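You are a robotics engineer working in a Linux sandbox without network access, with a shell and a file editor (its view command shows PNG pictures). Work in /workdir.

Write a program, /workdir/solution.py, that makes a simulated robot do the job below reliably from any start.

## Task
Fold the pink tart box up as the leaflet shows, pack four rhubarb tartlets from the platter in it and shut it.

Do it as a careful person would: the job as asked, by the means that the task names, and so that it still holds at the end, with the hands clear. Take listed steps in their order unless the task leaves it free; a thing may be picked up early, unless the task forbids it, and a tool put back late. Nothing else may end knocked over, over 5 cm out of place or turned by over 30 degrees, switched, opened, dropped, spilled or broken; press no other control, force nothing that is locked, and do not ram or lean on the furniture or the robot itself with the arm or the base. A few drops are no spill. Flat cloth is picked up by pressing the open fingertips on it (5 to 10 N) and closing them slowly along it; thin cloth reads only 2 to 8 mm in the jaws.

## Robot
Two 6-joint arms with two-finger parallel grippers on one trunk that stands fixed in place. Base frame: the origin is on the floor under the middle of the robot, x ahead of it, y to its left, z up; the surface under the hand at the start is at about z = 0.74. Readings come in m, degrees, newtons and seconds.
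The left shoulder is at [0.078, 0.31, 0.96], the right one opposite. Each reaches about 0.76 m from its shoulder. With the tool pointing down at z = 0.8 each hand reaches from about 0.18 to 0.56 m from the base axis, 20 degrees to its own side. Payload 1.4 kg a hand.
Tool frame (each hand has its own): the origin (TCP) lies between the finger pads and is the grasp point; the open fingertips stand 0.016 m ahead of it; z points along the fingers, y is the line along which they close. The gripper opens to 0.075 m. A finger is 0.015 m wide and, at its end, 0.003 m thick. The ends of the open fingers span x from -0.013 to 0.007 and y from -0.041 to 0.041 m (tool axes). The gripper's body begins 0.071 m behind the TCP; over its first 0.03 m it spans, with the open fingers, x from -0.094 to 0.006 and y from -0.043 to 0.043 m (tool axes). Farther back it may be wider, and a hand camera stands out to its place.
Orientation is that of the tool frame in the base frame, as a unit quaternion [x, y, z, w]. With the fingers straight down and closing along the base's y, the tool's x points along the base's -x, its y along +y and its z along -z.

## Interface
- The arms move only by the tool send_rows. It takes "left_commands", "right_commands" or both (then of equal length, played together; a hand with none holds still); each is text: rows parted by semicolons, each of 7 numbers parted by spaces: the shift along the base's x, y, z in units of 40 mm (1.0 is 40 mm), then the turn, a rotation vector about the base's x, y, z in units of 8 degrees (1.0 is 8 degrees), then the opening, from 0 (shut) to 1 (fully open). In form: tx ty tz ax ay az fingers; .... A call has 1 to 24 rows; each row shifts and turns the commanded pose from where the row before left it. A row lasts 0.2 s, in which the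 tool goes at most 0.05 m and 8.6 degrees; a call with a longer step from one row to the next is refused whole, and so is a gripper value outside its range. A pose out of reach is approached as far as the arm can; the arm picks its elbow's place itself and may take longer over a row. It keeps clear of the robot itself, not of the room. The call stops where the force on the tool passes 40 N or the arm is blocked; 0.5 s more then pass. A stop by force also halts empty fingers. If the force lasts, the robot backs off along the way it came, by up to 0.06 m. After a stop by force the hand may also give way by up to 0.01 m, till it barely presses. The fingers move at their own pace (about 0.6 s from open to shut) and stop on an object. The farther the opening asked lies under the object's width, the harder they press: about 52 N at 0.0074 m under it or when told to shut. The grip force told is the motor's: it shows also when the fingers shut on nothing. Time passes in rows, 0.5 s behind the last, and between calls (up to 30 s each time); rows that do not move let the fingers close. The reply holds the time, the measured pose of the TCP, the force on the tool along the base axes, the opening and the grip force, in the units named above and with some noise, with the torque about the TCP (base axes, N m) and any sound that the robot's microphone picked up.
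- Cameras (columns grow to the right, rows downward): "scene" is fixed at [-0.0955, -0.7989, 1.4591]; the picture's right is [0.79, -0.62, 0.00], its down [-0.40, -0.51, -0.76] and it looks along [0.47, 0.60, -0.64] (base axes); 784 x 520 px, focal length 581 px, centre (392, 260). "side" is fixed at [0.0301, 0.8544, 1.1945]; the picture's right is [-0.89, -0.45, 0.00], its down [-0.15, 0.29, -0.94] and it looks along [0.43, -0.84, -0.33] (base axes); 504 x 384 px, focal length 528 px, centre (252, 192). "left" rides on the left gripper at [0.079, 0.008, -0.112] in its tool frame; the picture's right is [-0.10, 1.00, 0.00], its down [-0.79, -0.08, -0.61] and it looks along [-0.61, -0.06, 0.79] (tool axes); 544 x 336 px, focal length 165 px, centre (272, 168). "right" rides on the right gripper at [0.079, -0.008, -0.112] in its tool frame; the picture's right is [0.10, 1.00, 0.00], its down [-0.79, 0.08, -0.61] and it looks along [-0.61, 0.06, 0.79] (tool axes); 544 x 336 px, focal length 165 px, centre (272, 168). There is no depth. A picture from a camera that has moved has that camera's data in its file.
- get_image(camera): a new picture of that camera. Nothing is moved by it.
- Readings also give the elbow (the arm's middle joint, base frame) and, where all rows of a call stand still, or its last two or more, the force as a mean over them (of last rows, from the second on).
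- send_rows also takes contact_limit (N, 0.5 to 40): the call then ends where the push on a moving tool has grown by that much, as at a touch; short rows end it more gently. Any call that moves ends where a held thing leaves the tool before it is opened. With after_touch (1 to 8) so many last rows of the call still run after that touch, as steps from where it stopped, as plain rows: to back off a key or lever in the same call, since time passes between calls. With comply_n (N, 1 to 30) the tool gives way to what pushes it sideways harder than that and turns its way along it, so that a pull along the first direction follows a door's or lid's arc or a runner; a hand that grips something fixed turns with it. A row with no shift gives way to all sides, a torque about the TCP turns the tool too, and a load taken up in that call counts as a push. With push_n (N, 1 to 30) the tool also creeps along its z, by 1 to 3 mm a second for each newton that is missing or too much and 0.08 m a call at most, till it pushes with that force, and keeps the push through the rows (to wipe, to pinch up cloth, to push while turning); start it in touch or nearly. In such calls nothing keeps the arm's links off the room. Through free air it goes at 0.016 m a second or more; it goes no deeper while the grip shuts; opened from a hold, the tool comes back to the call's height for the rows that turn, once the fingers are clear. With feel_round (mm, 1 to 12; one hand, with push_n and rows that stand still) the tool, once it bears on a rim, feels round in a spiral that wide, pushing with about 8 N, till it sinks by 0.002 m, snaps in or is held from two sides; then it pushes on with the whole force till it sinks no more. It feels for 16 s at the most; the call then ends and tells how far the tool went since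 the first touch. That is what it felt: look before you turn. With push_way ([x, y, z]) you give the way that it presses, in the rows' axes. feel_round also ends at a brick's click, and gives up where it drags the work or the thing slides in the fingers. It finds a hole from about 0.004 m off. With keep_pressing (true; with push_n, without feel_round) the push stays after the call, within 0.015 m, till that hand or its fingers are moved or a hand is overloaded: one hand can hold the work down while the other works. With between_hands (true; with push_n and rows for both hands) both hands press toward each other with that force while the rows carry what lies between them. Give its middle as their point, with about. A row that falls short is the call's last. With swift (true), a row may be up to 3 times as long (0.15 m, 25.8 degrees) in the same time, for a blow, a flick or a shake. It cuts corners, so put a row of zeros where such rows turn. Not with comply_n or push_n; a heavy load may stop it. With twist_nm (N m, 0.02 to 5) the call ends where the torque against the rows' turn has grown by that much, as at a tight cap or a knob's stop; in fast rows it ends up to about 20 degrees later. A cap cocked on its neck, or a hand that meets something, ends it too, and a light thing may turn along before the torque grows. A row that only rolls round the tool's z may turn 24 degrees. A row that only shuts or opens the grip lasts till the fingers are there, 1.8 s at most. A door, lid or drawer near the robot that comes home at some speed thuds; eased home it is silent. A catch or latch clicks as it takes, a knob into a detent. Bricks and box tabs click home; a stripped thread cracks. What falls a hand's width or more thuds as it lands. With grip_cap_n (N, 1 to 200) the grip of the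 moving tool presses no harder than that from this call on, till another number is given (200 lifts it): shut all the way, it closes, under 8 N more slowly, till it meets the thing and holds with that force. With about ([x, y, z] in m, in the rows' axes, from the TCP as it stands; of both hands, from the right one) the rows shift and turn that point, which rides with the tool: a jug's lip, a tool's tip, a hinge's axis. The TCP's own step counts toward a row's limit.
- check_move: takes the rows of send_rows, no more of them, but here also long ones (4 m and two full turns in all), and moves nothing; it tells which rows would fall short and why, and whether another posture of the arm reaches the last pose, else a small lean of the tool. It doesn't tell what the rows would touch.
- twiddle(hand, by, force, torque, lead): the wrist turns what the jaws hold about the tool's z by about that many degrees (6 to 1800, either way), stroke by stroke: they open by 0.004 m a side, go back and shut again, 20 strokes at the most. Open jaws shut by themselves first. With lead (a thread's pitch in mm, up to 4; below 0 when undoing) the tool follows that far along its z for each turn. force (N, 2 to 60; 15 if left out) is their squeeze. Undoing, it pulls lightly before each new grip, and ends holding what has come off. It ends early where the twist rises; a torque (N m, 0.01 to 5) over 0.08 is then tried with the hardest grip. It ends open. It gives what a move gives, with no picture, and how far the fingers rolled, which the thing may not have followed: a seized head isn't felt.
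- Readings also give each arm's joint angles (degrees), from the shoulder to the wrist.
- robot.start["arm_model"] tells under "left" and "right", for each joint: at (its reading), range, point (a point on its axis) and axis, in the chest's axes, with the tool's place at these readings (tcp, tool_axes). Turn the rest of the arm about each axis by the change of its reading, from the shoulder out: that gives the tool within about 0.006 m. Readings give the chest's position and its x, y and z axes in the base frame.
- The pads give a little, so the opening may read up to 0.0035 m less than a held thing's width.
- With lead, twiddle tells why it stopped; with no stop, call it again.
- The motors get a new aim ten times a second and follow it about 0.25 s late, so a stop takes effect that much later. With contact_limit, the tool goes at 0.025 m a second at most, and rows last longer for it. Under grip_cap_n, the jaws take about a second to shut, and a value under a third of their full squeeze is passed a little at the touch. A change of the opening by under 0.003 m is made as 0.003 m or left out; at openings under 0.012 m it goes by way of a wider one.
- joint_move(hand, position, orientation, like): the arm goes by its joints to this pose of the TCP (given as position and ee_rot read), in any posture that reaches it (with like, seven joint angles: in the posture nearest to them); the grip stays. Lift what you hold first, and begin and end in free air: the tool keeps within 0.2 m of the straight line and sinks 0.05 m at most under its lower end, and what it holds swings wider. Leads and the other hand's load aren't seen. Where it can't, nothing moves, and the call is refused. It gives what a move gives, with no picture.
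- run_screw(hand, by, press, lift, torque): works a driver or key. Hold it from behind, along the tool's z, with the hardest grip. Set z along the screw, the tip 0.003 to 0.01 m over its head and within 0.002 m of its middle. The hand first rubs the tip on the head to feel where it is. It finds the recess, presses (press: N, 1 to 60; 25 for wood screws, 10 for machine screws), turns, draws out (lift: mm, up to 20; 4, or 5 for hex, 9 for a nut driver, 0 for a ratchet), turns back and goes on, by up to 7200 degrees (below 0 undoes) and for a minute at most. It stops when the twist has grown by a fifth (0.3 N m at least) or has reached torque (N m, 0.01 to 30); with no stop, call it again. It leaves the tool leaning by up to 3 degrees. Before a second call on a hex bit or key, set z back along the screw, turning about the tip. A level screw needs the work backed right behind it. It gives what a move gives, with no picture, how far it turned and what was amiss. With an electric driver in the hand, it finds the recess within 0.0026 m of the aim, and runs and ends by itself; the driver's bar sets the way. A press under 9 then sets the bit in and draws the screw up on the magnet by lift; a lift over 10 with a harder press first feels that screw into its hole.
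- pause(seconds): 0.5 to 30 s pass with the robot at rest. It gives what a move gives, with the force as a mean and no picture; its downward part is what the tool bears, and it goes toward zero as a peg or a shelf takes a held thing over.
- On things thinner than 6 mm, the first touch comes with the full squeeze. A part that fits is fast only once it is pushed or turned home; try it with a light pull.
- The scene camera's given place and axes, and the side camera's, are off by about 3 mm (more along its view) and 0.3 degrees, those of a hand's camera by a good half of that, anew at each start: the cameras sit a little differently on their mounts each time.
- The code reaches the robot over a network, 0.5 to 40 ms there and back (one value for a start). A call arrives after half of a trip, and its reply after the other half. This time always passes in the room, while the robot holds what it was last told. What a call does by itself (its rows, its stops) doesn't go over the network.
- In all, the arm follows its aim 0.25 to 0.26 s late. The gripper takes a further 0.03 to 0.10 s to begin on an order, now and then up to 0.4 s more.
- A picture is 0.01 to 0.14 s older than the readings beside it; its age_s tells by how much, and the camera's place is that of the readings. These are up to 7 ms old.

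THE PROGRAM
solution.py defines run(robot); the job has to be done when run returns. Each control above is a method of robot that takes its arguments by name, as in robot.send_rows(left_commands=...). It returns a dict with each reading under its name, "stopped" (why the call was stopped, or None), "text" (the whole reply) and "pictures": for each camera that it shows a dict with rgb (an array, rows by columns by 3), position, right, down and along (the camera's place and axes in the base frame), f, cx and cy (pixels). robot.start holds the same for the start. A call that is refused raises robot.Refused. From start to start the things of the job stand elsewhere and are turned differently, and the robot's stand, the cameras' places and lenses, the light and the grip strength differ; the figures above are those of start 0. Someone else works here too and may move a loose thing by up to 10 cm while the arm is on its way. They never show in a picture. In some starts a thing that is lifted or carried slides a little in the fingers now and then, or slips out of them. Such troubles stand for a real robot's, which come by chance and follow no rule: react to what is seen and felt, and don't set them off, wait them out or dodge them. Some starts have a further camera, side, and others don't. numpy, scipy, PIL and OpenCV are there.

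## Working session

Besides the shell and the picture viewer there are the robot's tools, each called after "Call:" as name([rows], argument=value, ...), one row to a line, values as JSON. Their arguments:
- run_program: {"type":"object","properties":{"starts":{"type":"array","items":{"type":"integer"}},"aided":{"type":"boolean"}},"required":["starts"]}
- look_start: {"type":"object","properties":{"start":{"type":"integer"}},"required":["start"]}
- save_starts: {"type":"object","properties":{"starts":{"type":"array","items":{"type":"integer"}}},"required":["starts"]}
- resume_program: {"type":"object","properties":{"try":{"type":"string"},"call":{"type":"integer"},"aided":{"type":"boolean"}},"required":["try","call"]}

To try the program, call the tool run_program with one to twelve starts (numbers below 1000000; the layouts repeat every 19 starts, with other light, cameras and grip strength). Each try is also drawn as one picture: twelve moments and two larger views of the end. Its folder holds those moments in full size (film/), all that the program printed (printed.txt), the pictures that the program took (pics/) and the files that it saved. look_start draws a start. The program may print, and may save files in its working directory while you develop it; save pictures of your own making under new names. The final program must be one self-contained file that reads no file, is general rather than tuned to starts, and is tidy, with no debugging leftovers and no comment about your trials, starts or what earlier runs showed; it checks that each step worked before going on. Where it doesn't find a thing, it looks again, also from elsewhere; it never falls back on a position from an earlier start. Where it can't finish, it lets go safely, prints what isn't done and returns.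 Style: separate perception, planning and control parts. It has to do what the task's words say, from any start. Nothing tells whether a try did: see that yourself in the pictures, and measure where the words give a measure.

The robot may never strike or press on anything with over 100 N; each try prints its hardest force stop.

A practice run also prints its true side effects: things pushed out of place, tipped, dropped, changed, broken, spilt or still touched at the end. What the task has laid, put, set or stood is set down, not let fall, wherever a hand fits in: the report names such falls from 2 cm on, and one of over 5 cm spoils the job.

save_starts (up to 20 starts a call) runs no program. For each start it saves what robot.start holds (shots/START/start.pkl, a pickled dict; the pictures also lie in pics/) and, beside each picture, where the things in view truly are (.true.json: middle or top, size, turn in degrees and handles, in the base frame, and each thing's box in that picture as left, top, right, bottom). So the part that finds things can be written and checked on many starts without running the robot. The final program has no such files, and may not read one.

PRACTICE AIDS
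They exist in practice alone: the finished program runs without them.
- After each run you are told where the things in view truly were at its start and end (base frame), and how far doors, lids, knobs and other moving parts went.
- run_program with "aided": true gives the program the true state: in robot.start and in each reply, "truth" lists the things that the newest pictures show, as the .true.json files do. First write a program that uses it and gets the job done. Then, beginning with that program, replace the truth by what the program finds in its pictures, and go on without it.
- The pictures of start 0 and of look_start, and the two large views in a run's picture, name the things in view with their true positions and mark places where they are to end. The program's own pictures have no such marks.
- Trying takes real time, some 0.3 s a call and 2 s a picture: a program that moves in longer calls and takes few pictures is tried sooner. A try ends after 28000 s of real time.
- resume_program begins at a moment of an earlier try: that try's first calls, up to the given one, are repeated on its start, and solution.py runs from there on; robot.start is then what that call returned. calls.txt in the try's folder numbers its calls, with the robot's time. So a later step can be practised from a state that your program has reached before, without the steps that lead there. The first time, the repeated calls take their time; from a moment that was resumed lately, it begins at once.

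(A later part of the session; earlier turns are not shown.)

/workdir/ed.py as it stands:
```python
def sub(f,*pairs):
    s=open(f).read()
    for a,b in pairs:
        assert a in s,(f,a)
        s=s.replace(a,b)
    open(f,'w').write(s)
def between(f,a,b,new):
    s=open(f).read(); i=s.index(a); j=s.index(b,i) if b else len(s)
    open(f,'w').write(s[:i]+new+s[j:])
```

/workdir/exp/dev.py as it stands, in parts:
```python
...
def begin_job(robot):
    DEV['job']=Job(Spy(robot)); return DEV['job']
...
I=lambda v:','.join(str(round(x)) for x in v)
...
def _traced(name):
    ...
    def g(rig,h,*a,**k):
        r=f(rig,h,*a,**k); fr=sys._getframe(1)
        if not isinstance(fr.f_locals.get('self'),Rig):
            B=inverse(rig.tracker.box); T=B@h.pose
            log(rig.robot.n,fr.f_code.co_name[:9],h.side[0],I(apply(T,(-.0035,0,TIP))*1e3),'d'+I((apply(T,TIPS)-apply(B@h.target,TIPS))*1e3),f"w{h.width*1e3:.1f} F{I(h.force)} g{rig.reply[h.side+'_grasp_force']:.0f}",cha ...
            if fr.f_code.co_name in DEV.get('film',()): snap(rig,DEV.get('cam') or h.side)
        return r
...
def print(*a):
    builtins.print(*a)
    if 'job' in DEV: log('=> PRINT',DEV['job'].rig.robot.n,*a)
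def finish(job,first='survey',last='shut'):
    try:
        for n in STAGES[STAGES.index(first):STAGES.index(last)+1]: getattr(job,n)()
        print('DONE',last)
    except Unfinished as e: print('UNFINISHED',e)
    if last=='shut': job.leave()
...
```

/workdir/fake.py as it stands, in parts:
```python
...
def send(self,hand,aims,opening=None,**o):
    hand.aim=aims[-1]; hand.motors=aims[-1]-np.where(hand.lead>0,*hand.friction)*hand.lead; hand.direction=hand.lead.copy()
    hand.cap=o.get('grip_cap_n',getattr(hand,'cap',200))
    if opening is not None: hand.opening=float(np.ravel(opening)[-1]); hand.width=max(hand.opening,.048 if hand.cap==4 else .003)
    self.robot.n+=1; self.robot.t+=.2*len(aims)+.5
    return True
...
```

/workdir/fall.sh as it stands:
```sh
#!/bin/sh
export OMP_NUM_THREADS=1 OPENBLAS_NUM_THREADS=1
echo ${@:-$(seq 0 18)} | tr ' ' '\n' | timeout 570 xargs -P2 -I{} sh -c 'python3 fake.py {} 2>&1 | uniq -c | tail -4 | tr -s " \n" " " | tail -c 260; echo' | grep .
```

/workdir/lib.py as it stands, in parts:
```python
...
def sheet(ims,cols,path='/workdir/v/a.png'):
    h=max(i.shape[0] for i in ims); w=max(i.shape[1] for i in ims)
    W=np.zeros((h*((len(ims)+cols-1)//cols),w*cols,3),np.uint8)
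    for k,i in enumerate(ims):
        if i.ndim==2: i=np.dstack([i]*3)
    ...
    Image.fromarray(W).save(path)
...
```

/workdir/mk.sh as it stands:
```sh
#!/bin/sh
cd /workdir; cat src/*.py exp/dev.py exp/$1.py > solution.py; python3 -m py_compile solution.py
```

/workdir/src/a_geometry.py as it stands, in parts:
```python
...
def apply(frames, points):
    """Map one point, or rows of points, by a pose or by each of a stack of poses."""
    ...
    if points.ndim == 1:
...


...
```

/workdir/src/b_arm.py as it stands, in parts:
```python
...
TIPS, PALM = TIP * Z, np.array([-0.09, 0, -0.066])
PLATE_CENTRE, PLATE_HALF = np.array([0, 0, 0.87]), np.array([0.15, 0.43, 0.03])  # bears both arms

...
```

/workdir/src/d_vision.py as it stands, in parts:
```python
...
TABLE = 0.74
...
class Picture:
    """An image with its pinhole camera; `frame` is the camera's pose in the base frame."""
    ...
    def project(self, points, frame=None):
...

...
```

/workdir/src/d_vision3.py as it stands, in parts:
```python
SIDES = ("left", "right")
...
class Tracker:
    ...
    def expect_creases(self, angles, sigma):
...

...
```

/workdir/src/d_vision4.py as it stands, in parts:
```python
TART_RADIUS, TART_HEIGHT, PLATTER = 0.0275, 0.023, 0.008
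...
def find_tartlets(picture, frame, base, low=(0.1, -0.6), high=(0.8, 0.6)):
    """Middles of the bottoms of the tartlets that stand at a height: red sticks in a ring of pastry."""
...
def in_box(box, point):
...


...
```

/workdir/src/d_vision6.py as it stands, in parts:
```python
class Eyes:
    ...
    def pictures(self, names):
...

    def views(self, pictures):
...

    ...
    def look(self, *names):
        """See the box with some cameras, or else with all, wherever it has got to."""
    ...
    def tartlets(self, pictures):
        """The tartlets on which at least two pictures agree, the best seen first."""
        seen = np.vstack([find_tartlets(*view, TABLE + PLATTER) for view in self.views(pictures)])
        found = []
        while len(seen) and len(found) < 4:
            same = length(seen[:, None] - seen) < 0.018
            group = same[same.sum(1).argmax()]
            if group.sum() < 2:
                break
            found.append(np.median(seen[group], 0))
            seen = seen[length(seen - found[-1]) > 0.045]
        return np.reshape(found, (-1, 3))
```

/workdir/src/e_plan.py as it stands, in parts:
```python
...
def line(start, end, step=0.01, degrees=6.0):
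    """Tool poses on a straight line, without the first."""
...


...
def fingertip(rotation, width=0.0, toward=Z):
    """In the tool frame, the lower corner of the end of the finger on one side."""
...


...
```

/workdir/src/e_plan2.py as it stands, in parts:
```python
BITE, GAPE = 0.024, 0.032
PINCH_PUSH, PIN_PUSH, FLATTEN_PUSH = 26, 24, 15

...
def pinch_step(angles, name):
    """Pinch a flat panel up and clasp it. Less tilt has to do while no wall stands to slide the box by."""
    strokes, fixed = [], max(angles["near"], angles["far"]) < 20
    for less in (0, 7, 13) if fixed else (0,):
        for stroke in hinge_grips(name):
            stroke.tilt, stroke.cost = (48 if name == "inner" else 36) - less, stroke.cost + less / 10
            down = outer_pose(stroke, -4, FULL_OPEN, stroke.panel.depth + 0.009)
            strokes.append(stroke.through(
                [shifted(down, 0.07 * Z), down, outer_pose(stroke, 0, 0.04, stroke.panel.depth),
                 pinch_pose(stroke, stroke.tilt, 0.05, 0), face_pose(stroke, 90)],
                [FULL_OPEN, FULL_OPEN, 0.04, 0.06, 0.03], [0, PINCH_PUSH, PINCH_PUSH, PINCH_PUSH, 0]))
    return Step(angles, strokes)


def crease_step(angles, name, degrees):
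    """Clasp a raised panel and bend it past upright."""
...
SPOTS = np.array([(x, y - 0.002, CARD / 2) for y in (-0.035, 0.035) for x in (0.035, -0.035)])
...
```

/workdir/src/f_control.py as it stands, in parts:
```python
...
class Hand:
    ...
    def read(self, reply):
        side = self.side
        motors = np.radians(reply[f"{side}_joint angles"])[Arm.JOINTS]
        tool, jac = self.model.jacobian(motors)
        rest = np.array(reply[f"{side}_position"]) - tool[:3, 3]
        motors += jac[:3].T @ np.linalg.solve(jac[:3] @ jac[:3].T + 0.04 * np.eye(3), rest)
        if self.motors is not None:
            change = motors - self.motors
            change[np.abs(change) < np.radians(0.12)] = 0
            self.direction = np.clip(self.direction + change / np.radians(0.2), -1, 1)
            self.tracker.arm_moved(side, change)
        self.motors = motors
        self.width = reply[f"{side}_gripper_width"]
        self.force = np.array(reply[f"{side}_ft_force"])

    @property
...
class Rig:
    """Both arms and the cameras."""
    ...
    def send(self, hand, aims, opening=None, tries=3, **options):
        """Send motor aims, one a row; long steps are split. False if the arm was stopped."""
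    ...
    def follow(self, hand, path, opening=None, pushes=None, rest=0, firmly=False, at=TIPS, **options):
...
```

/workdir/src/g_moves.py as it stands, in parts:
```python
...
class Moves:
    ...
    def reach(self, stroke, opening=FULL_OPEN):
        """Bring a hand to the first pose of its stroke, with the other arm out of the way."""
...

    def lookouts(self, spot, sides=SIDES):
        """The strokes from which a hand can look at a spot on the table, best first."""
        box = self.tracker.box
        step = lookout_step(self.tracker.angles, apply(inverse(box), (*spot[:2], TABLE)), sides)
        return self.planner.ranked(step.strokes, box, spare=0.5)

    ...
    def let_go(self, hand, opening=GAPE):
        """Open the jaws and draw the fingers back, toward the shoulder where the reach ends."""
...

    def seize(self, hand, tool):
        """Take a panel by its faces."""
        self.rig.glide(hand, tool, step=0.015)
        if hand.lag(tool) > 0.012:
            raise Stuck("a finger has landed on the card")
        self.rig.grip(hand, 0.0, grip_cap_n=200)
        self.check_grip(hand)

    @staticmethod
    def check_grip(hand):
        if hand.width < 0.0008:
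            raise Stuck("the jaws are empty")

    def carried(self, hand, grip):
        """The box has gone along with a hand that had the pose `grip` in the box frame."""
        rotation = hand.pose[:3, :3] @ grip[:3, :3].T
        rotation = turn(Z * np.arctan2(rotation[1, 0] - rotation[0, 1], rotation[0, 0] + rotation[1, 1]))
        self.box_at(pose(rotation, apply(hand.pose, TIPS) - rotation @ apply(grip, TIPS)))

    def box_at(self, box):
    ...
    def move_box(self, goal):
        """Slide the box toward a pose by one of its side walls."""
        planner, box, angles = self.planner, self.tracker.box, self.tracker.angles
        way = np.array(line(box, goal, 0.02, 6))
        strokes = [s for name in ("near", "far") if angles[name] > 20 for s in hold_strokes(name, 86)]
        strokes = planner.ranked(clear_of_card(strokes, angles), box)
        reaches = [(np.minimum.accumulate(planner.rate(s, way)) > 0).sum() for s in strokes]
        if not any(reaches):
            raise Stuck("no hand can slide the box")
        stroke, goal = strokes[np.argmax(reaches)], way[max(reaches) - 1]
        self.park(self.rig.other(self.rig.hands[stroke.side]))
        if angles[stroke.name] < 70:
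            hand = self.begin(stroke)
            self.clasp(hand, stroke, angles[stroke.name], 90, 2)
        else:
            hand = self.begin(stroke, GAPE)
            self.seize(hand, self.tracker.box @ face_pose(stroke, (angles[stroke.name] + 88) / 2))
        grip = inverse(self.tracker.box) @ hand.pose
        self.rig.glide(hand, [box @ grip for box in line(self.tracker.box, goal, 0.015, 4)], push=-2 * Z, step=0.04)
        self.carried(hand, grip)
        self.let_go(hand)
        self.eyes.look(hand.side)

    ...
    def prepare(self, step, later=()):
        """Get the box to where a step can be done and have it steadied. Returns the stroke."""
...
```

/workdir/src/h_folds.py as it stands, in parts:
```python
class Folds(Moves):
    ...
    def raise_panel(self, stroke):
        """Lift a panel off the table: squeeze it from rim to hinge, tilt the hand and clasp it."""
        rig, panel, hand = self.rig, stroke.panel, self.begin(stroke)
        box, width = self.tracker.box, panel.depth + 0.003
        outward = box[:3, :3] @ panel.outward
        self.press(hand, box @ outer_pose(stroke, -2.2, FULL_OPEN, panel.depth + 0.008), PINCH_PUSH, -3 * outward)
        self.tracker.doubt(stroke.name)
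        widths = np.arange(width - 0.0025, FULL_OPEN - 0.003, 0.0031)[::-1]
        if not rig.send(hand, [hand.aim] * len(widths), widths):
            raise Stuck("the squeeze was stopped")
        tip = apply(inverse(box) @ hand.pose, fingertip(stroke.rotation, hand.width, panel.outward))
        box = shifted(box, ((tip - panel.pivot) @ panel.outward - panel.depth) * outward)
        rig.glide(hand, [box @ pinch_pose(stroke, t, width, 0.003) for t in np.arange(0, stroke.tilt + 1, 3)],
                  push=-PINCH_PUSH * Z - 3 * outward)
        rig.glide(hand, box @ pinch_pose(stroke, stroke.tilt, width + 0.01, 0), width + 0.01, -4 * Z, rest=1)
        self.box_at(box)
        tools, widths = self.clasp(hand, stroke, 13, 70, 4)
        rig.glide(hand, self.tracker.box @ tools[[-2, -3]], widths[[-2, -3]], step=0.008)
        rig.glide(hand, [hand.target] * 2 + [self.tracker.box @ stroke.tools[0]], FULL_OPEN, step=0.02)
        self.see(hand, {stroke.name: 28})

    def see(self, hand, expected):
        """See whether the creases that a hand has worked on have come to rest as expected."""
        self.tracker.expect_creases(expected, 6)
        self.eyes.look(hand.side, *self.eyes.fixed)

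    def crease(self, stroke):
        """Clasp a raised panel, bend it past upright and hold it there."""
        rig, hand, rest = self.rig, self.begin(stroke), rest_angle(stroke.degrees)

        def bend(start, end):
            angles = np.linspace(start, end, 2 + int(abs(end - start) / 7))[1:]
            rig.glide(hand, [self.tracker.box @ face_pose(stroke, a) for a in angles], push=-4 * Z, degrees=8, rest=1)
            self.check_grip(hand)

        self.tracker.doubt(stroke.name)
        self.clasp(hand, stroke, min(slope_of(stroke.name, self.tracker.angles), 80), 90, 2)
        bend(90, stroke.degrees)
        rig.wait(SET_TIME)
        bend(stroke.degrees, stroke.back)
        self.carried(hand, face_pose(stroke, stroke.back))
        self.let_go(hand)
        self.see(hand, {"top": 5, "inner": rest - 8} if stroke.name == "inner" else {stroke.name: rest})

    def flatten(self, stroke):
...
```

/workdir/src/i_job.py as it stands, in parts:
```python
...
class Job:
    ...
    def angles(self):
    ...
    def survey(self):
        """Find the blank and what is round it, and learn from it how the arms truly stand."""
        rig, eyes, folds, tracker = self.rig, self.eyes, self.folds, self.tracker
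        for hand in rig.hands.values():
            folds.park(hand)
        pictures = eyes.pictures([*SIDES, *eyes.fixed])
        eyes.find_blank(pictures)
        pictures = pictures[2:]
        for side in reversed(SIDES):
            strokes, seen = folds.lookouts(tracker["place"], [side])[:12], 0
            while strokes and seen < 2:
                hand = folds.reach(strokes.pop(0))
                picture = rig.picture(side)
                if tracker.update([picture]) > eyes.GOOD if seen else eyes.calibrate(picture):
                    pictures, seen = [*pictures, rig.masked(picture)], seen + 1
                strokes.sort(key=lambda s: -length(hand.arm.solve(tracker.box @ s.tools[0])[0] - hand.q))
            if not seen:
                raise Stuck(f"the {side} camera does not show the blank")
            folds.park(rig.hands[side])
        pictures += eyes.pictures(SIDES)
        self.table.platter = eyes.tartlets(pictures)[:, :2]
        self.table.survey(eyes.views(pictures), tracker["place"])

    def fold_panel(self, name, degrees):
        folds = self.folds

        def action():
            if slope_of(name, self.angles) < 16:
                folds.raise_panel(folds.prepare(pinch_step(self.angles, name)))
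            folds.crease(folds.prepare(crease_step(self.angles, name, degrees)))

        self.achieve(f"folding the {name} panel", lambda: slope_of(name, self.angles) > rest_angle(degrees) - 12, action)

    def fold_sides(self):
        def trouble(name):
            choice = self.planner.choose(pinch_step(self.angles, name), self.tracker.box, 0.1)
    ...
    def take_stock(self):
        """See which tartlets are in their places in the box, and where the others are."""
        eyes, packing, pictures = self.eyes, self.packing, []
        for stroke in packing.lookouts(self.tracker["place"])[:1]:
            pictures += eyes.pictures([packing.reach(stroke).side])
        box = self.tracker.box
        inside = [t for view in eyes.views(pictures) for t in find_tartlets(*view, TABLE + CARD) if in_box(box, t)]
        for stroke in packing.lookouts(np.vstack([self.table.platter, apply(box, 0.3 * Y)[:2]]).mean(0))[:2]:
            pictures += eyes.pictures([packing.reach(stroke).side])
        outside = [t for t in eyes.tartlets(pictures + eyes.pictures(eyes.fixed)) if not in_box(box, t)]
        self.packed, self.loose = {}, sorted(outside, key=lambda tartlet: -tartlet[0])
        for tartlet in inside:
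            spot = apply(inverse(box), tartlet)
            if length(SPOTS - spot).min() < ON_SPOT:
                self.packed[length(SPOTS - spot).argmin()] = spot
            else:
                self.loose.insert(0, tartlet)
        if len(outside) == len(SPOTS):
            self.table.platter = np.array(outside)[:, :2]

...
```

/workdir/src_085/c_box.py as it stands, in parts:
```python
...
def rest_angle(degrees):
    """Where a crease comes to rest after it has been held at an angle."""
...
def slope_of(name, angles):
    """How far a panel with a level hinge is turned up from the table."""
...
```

View /workdir/v/a.png

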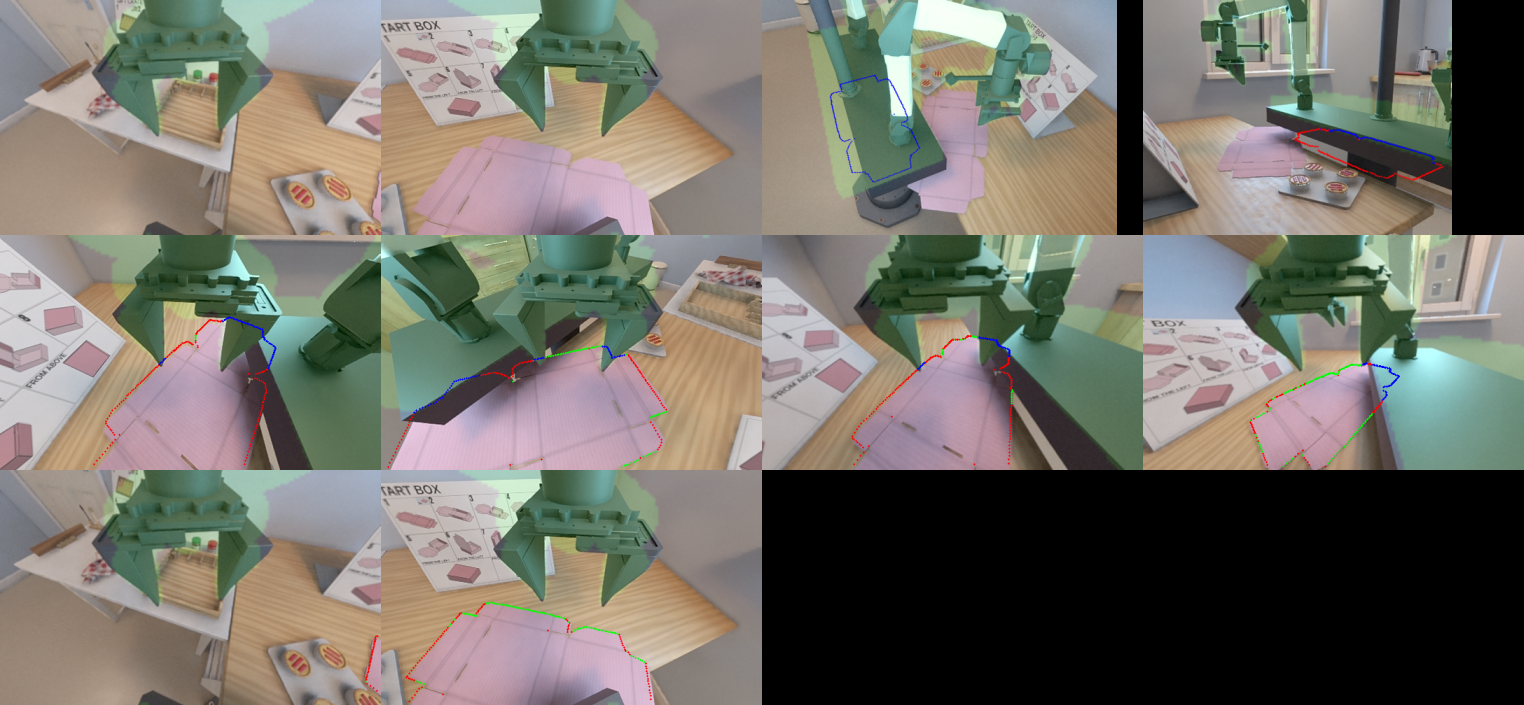

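```bash
cd /workdir && cat > t37.py <<'E'
exec(open('lib.py').read())
ims=[]
for s in (5,16,9,18,3,12):
    st=pickle.load(open(f'shots/{s}/start.pkl','rb')); print(s,st['chest position'],Rig(type('R',(),{'start':st})).hands['left'].model.points[:2].round(3).tolist())
    for n in ('scene','side'):
        p=Picture(st['pictures'][n]); a=np.ascontiguousarray((255*(p.rgb/255)**.6).astype('u1'))
        C=np.array(list(itertools.product((-1,1),repeat=3))); px=p.project(PLATE_CENTRE+C*PLATE_HALF).astype(int)
        for i in range(8):
            for j in range(i):
                if abs(C[i]-C[j]).sum()==2: cv2.line(a,tuple(px[i]),tuple(px[j]),(0,255,0),1)
        ims.append(cv2.resize(a,None,fx=390/a.shape[1],fy=390/a.shape[1],interpolation=cv2.INTER_AREA))
sheet(ims,4)
E
python3 t37.py
```

```text
5 [-0.0, -0.0002, 0.9601] [[0.06, 0.3, 0.919], [0.08, 0.3, 0.96]]
16 [-0.0, -0.0001, 0.96] [[0.06, 0.3, 0.919], [0.08, 0.3, 0.96]]
9 [-0.0, 0.0001, 0.96] [[0.06, 0.3, 0.919], [0.08, 0.3, 0.96]]
18 [0.0, 0.0001, 0.9601] [[0.06, 0.3, 0.919], [0.08, 0.3, 0.96]]
3 [0.0, -0.0001, 0.9599] [[0.06, 0.3, 0.919], [0.08, 0.3, 0.96]]
12 [-0.0002, -0.0001, 0.9599] [[0.06, 0.3, 0.919], [0.08, 0.3, 0.96]]
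```

View /workdir/v/a.png

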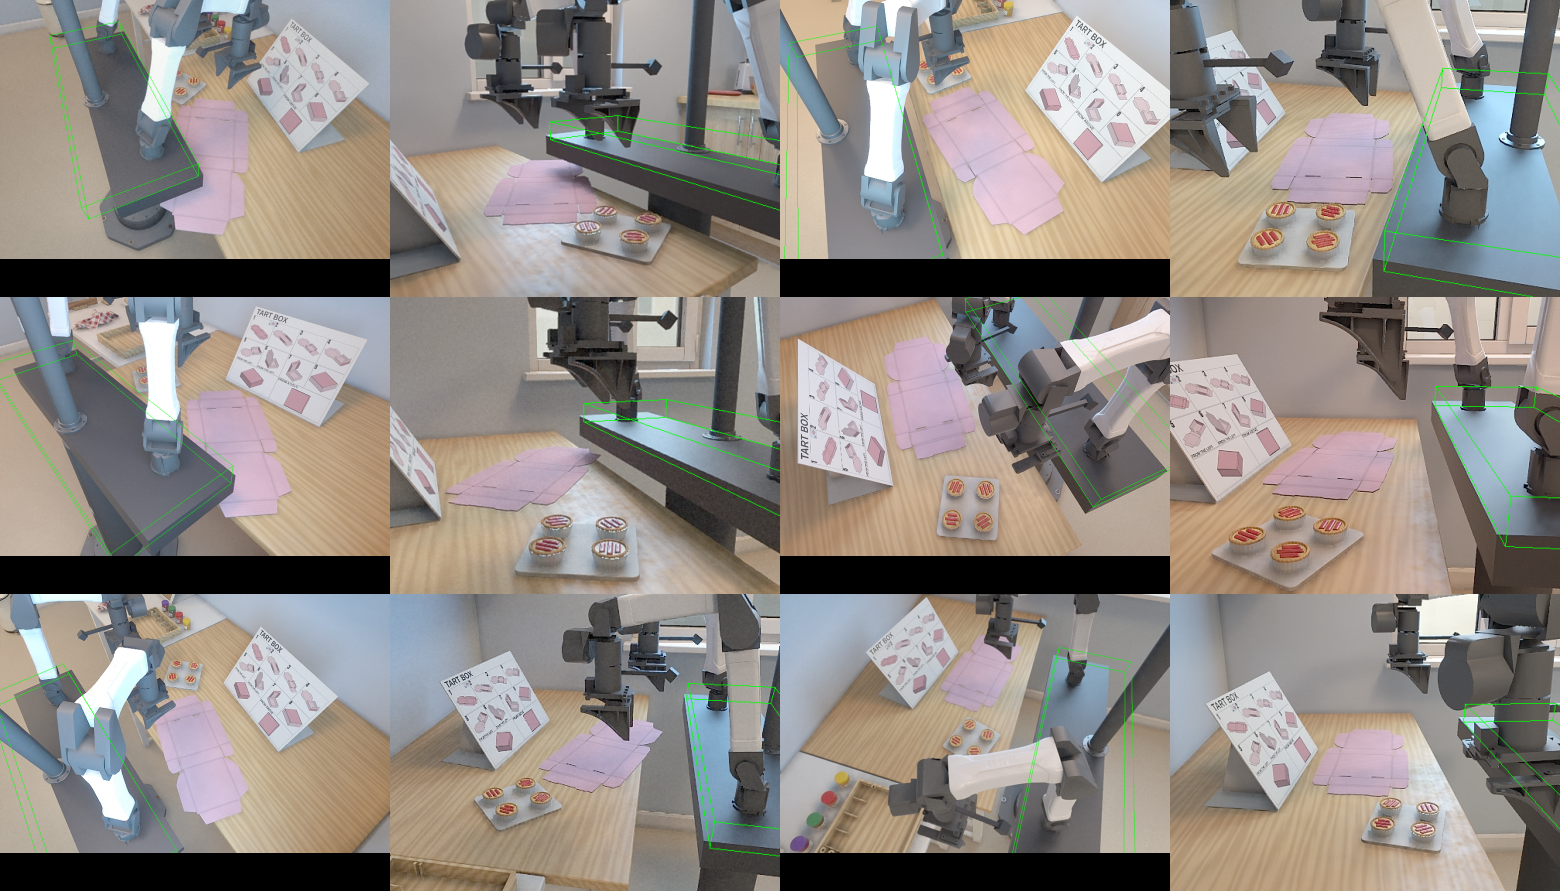

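```bash
cd /workdir && python3 - <<'E'
exec(open('ed.py').read())
sub('src/b_arm.py',("np.array([0, 0, 0.87]), np.array([0.15, 0.43, 0.03])","np.array([0.035, 0, 0.835]), np.array([0.127, 0.425, 0.035])"))
sub('src/e_plan2.py',("PINCH_PUSH, PIN_PUSH","RAISED = 15  # degrees from which a finger gets under a panel\nPINCH_PUSH, PIN_PUSH"),('angles["far"]) < 20','angles["far"]) < RAISED'))
sub('src/g_moves.py',("if angles[name] > 20 for s","if angles[name] >= RAISED for s"),
('''        self.let_go(hand)
        self.eyes.look(hand.side)
''','''        self.let_go(hand)
        self.see(hand, {stroke.name: max(angles[stroke.name], rest_angle(84))})
'''),('''    @staticmethod
    def check_grip(hand):
        if hand.width < 0.0008:
''','''    def check_grip(self, hand):
        """Jaws that have crept shut hold weakly; they grip in full when shut from a little open."""
        if hand.squeeze < 20:
            self.rig.send(hand, [hand.aim] * 4, [0.01, 0.01, 0, 0])
        if hand.width < 0.0008:
'''),('''    def lookouts(''','''    def see(self, hand, expected):
        """See whether the creases that a hand has worked on have come to rest as expected."""
        self.tracker.expect_creases(expected, 6)
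        self.eyes.look(hand.side, *self.eyes.fixed)

    def lookouts('''))
between('src/h_folds.py','    def see(','    def crease(','')
sub('src/h_folds.py',('''        if not rig.send(hand, [hand.aim] * len(widths), widths):
''','''        push, inner = -PINCH_PUSH * Z - 3 * outward, fingertip(stroke.rotation, 0.45 * width, -panel.outward)
        if not rig.follow(hand, [hand.goal] * len(widths), widths, [push] * len(widths), at=inner * (0, 1, 1)):
'''),('''],
                  push=-PINCH_PUSH * Z - 3 * outward)''','''], push=push)'''))
sub('src/f_control.py',('''        self.force = np.array(reply[f"{side}_ft_force"])
''','''        self.squeeze = reply[f"{side}_grasp_force"]
'''))
sub('exp/dev.py',("I(h.force)","I(rig.reply[h.side+'_ft_force'])"))
sub('fake.py',("hand.direction=hand.lead.copy()","hand.direction=hand.lead.copy(); hand.squeeze=50"))
sub('src/i_job.py',('''            if slope_of(name, self.angles) < 16:
                folds.raise_panel(folds.prepare(pinch_step(self.angles, name)))
            folds.crease(folds.prepare(crease_step(self.angles, name, degrees)))
''','''            if slope_of(name, self.angles) < RAISED:
                folds.raise_panel(folds.prepare(pinch_step(self.angles, name)))
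            if slope_of(name, self.angles) >= RAISED:
                folds.crease(folds.prepare(crease_step(self.angles, name, degrees)))
'''),('''        pictures += eyes.pictures(SIDES)
        self.table.platter = eyes.tartlets(pictures)[:, :2]
        self.table.survey(eyes.views(pictures), tracker["place"])
''','''        pictures += eyes.pictures(SIDES)
        self.table.platter = self.find_loose(pictures, len(SPOTS))[:, :2]
        self.table.survey(eyes.views(pictures), tracker["place"])

    def find_loose(self, pictures, count):
        """The tartlets outside the box; more pictures are added while fewer than `count` are seen."""
        for attempt in range(5):
            found = self.eyes.tartlets(pictures)
            if len(found) >= count:
                break
            hints = np.vstack([found[:, :2], self.table.platter])
            spot = hints.mean(0) if len(hints) and attempt < 3 else self.tracker["place"] + (0.45 - 0.08 * attempt) * Y
            for stroke in self.packing.lookouts(spot)[attempt:][:1]:
                pictures += self.eyes.pictures([self.packing.reach(stroke).side])
        return found[:count]
'''),('''        for stroke in packing.lookouts(np.vstack([self.table.platter, apply(box, 0.3 * Y)[:2]]).mean(0))[:2]:
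            pictures += eyes.pictures([packing.reach(stroke).side])
        outside = [t for t in eyes.tartlets(pictures + eyes.pictures(eyes.fixed)) if not in_box(box, t)]
''','''        outside = self.find_loose(pictures + eyes.pictures(eyes.fixed), len(SPOTS) - len(inside))
'''),("np.array(outside)[:, :2]","outside[:, :2]"),("tries=5","tries=6"))
sub('src/d_vision6.py',('''"""The tartlets on which at least two pictures agree, the best seen first."""
        seen = np.vstack([find_tartlets(*view, TABLE + PLATTER) for view in self.views(pictures)])
        found = []
        while len(seen) and len(found) < 4:''','''"""The tartlets outside the box on which at least two pictures agree, the best seen first."""
        seen = np.array([tartlet for view in self.views(pictures) for tartlet in find_tartlets(*view, TABLE + PLATTER)
                         if not in_box(self.tracker.box, tartlet)])
        found = []
        while len(seen):'''))
E
cat > exp/e40.py <<'E'
def run(robot):
    finish(begin_job(robot))
E
./mk.sh e40; ./fall.sh 7 3
```

```text
 1 DONE shut 1 S 3 cpu 35 sim 701 moves 3 
 1 DONE shut 1 S 7 cpu 51 sim 740 moves 7 
```

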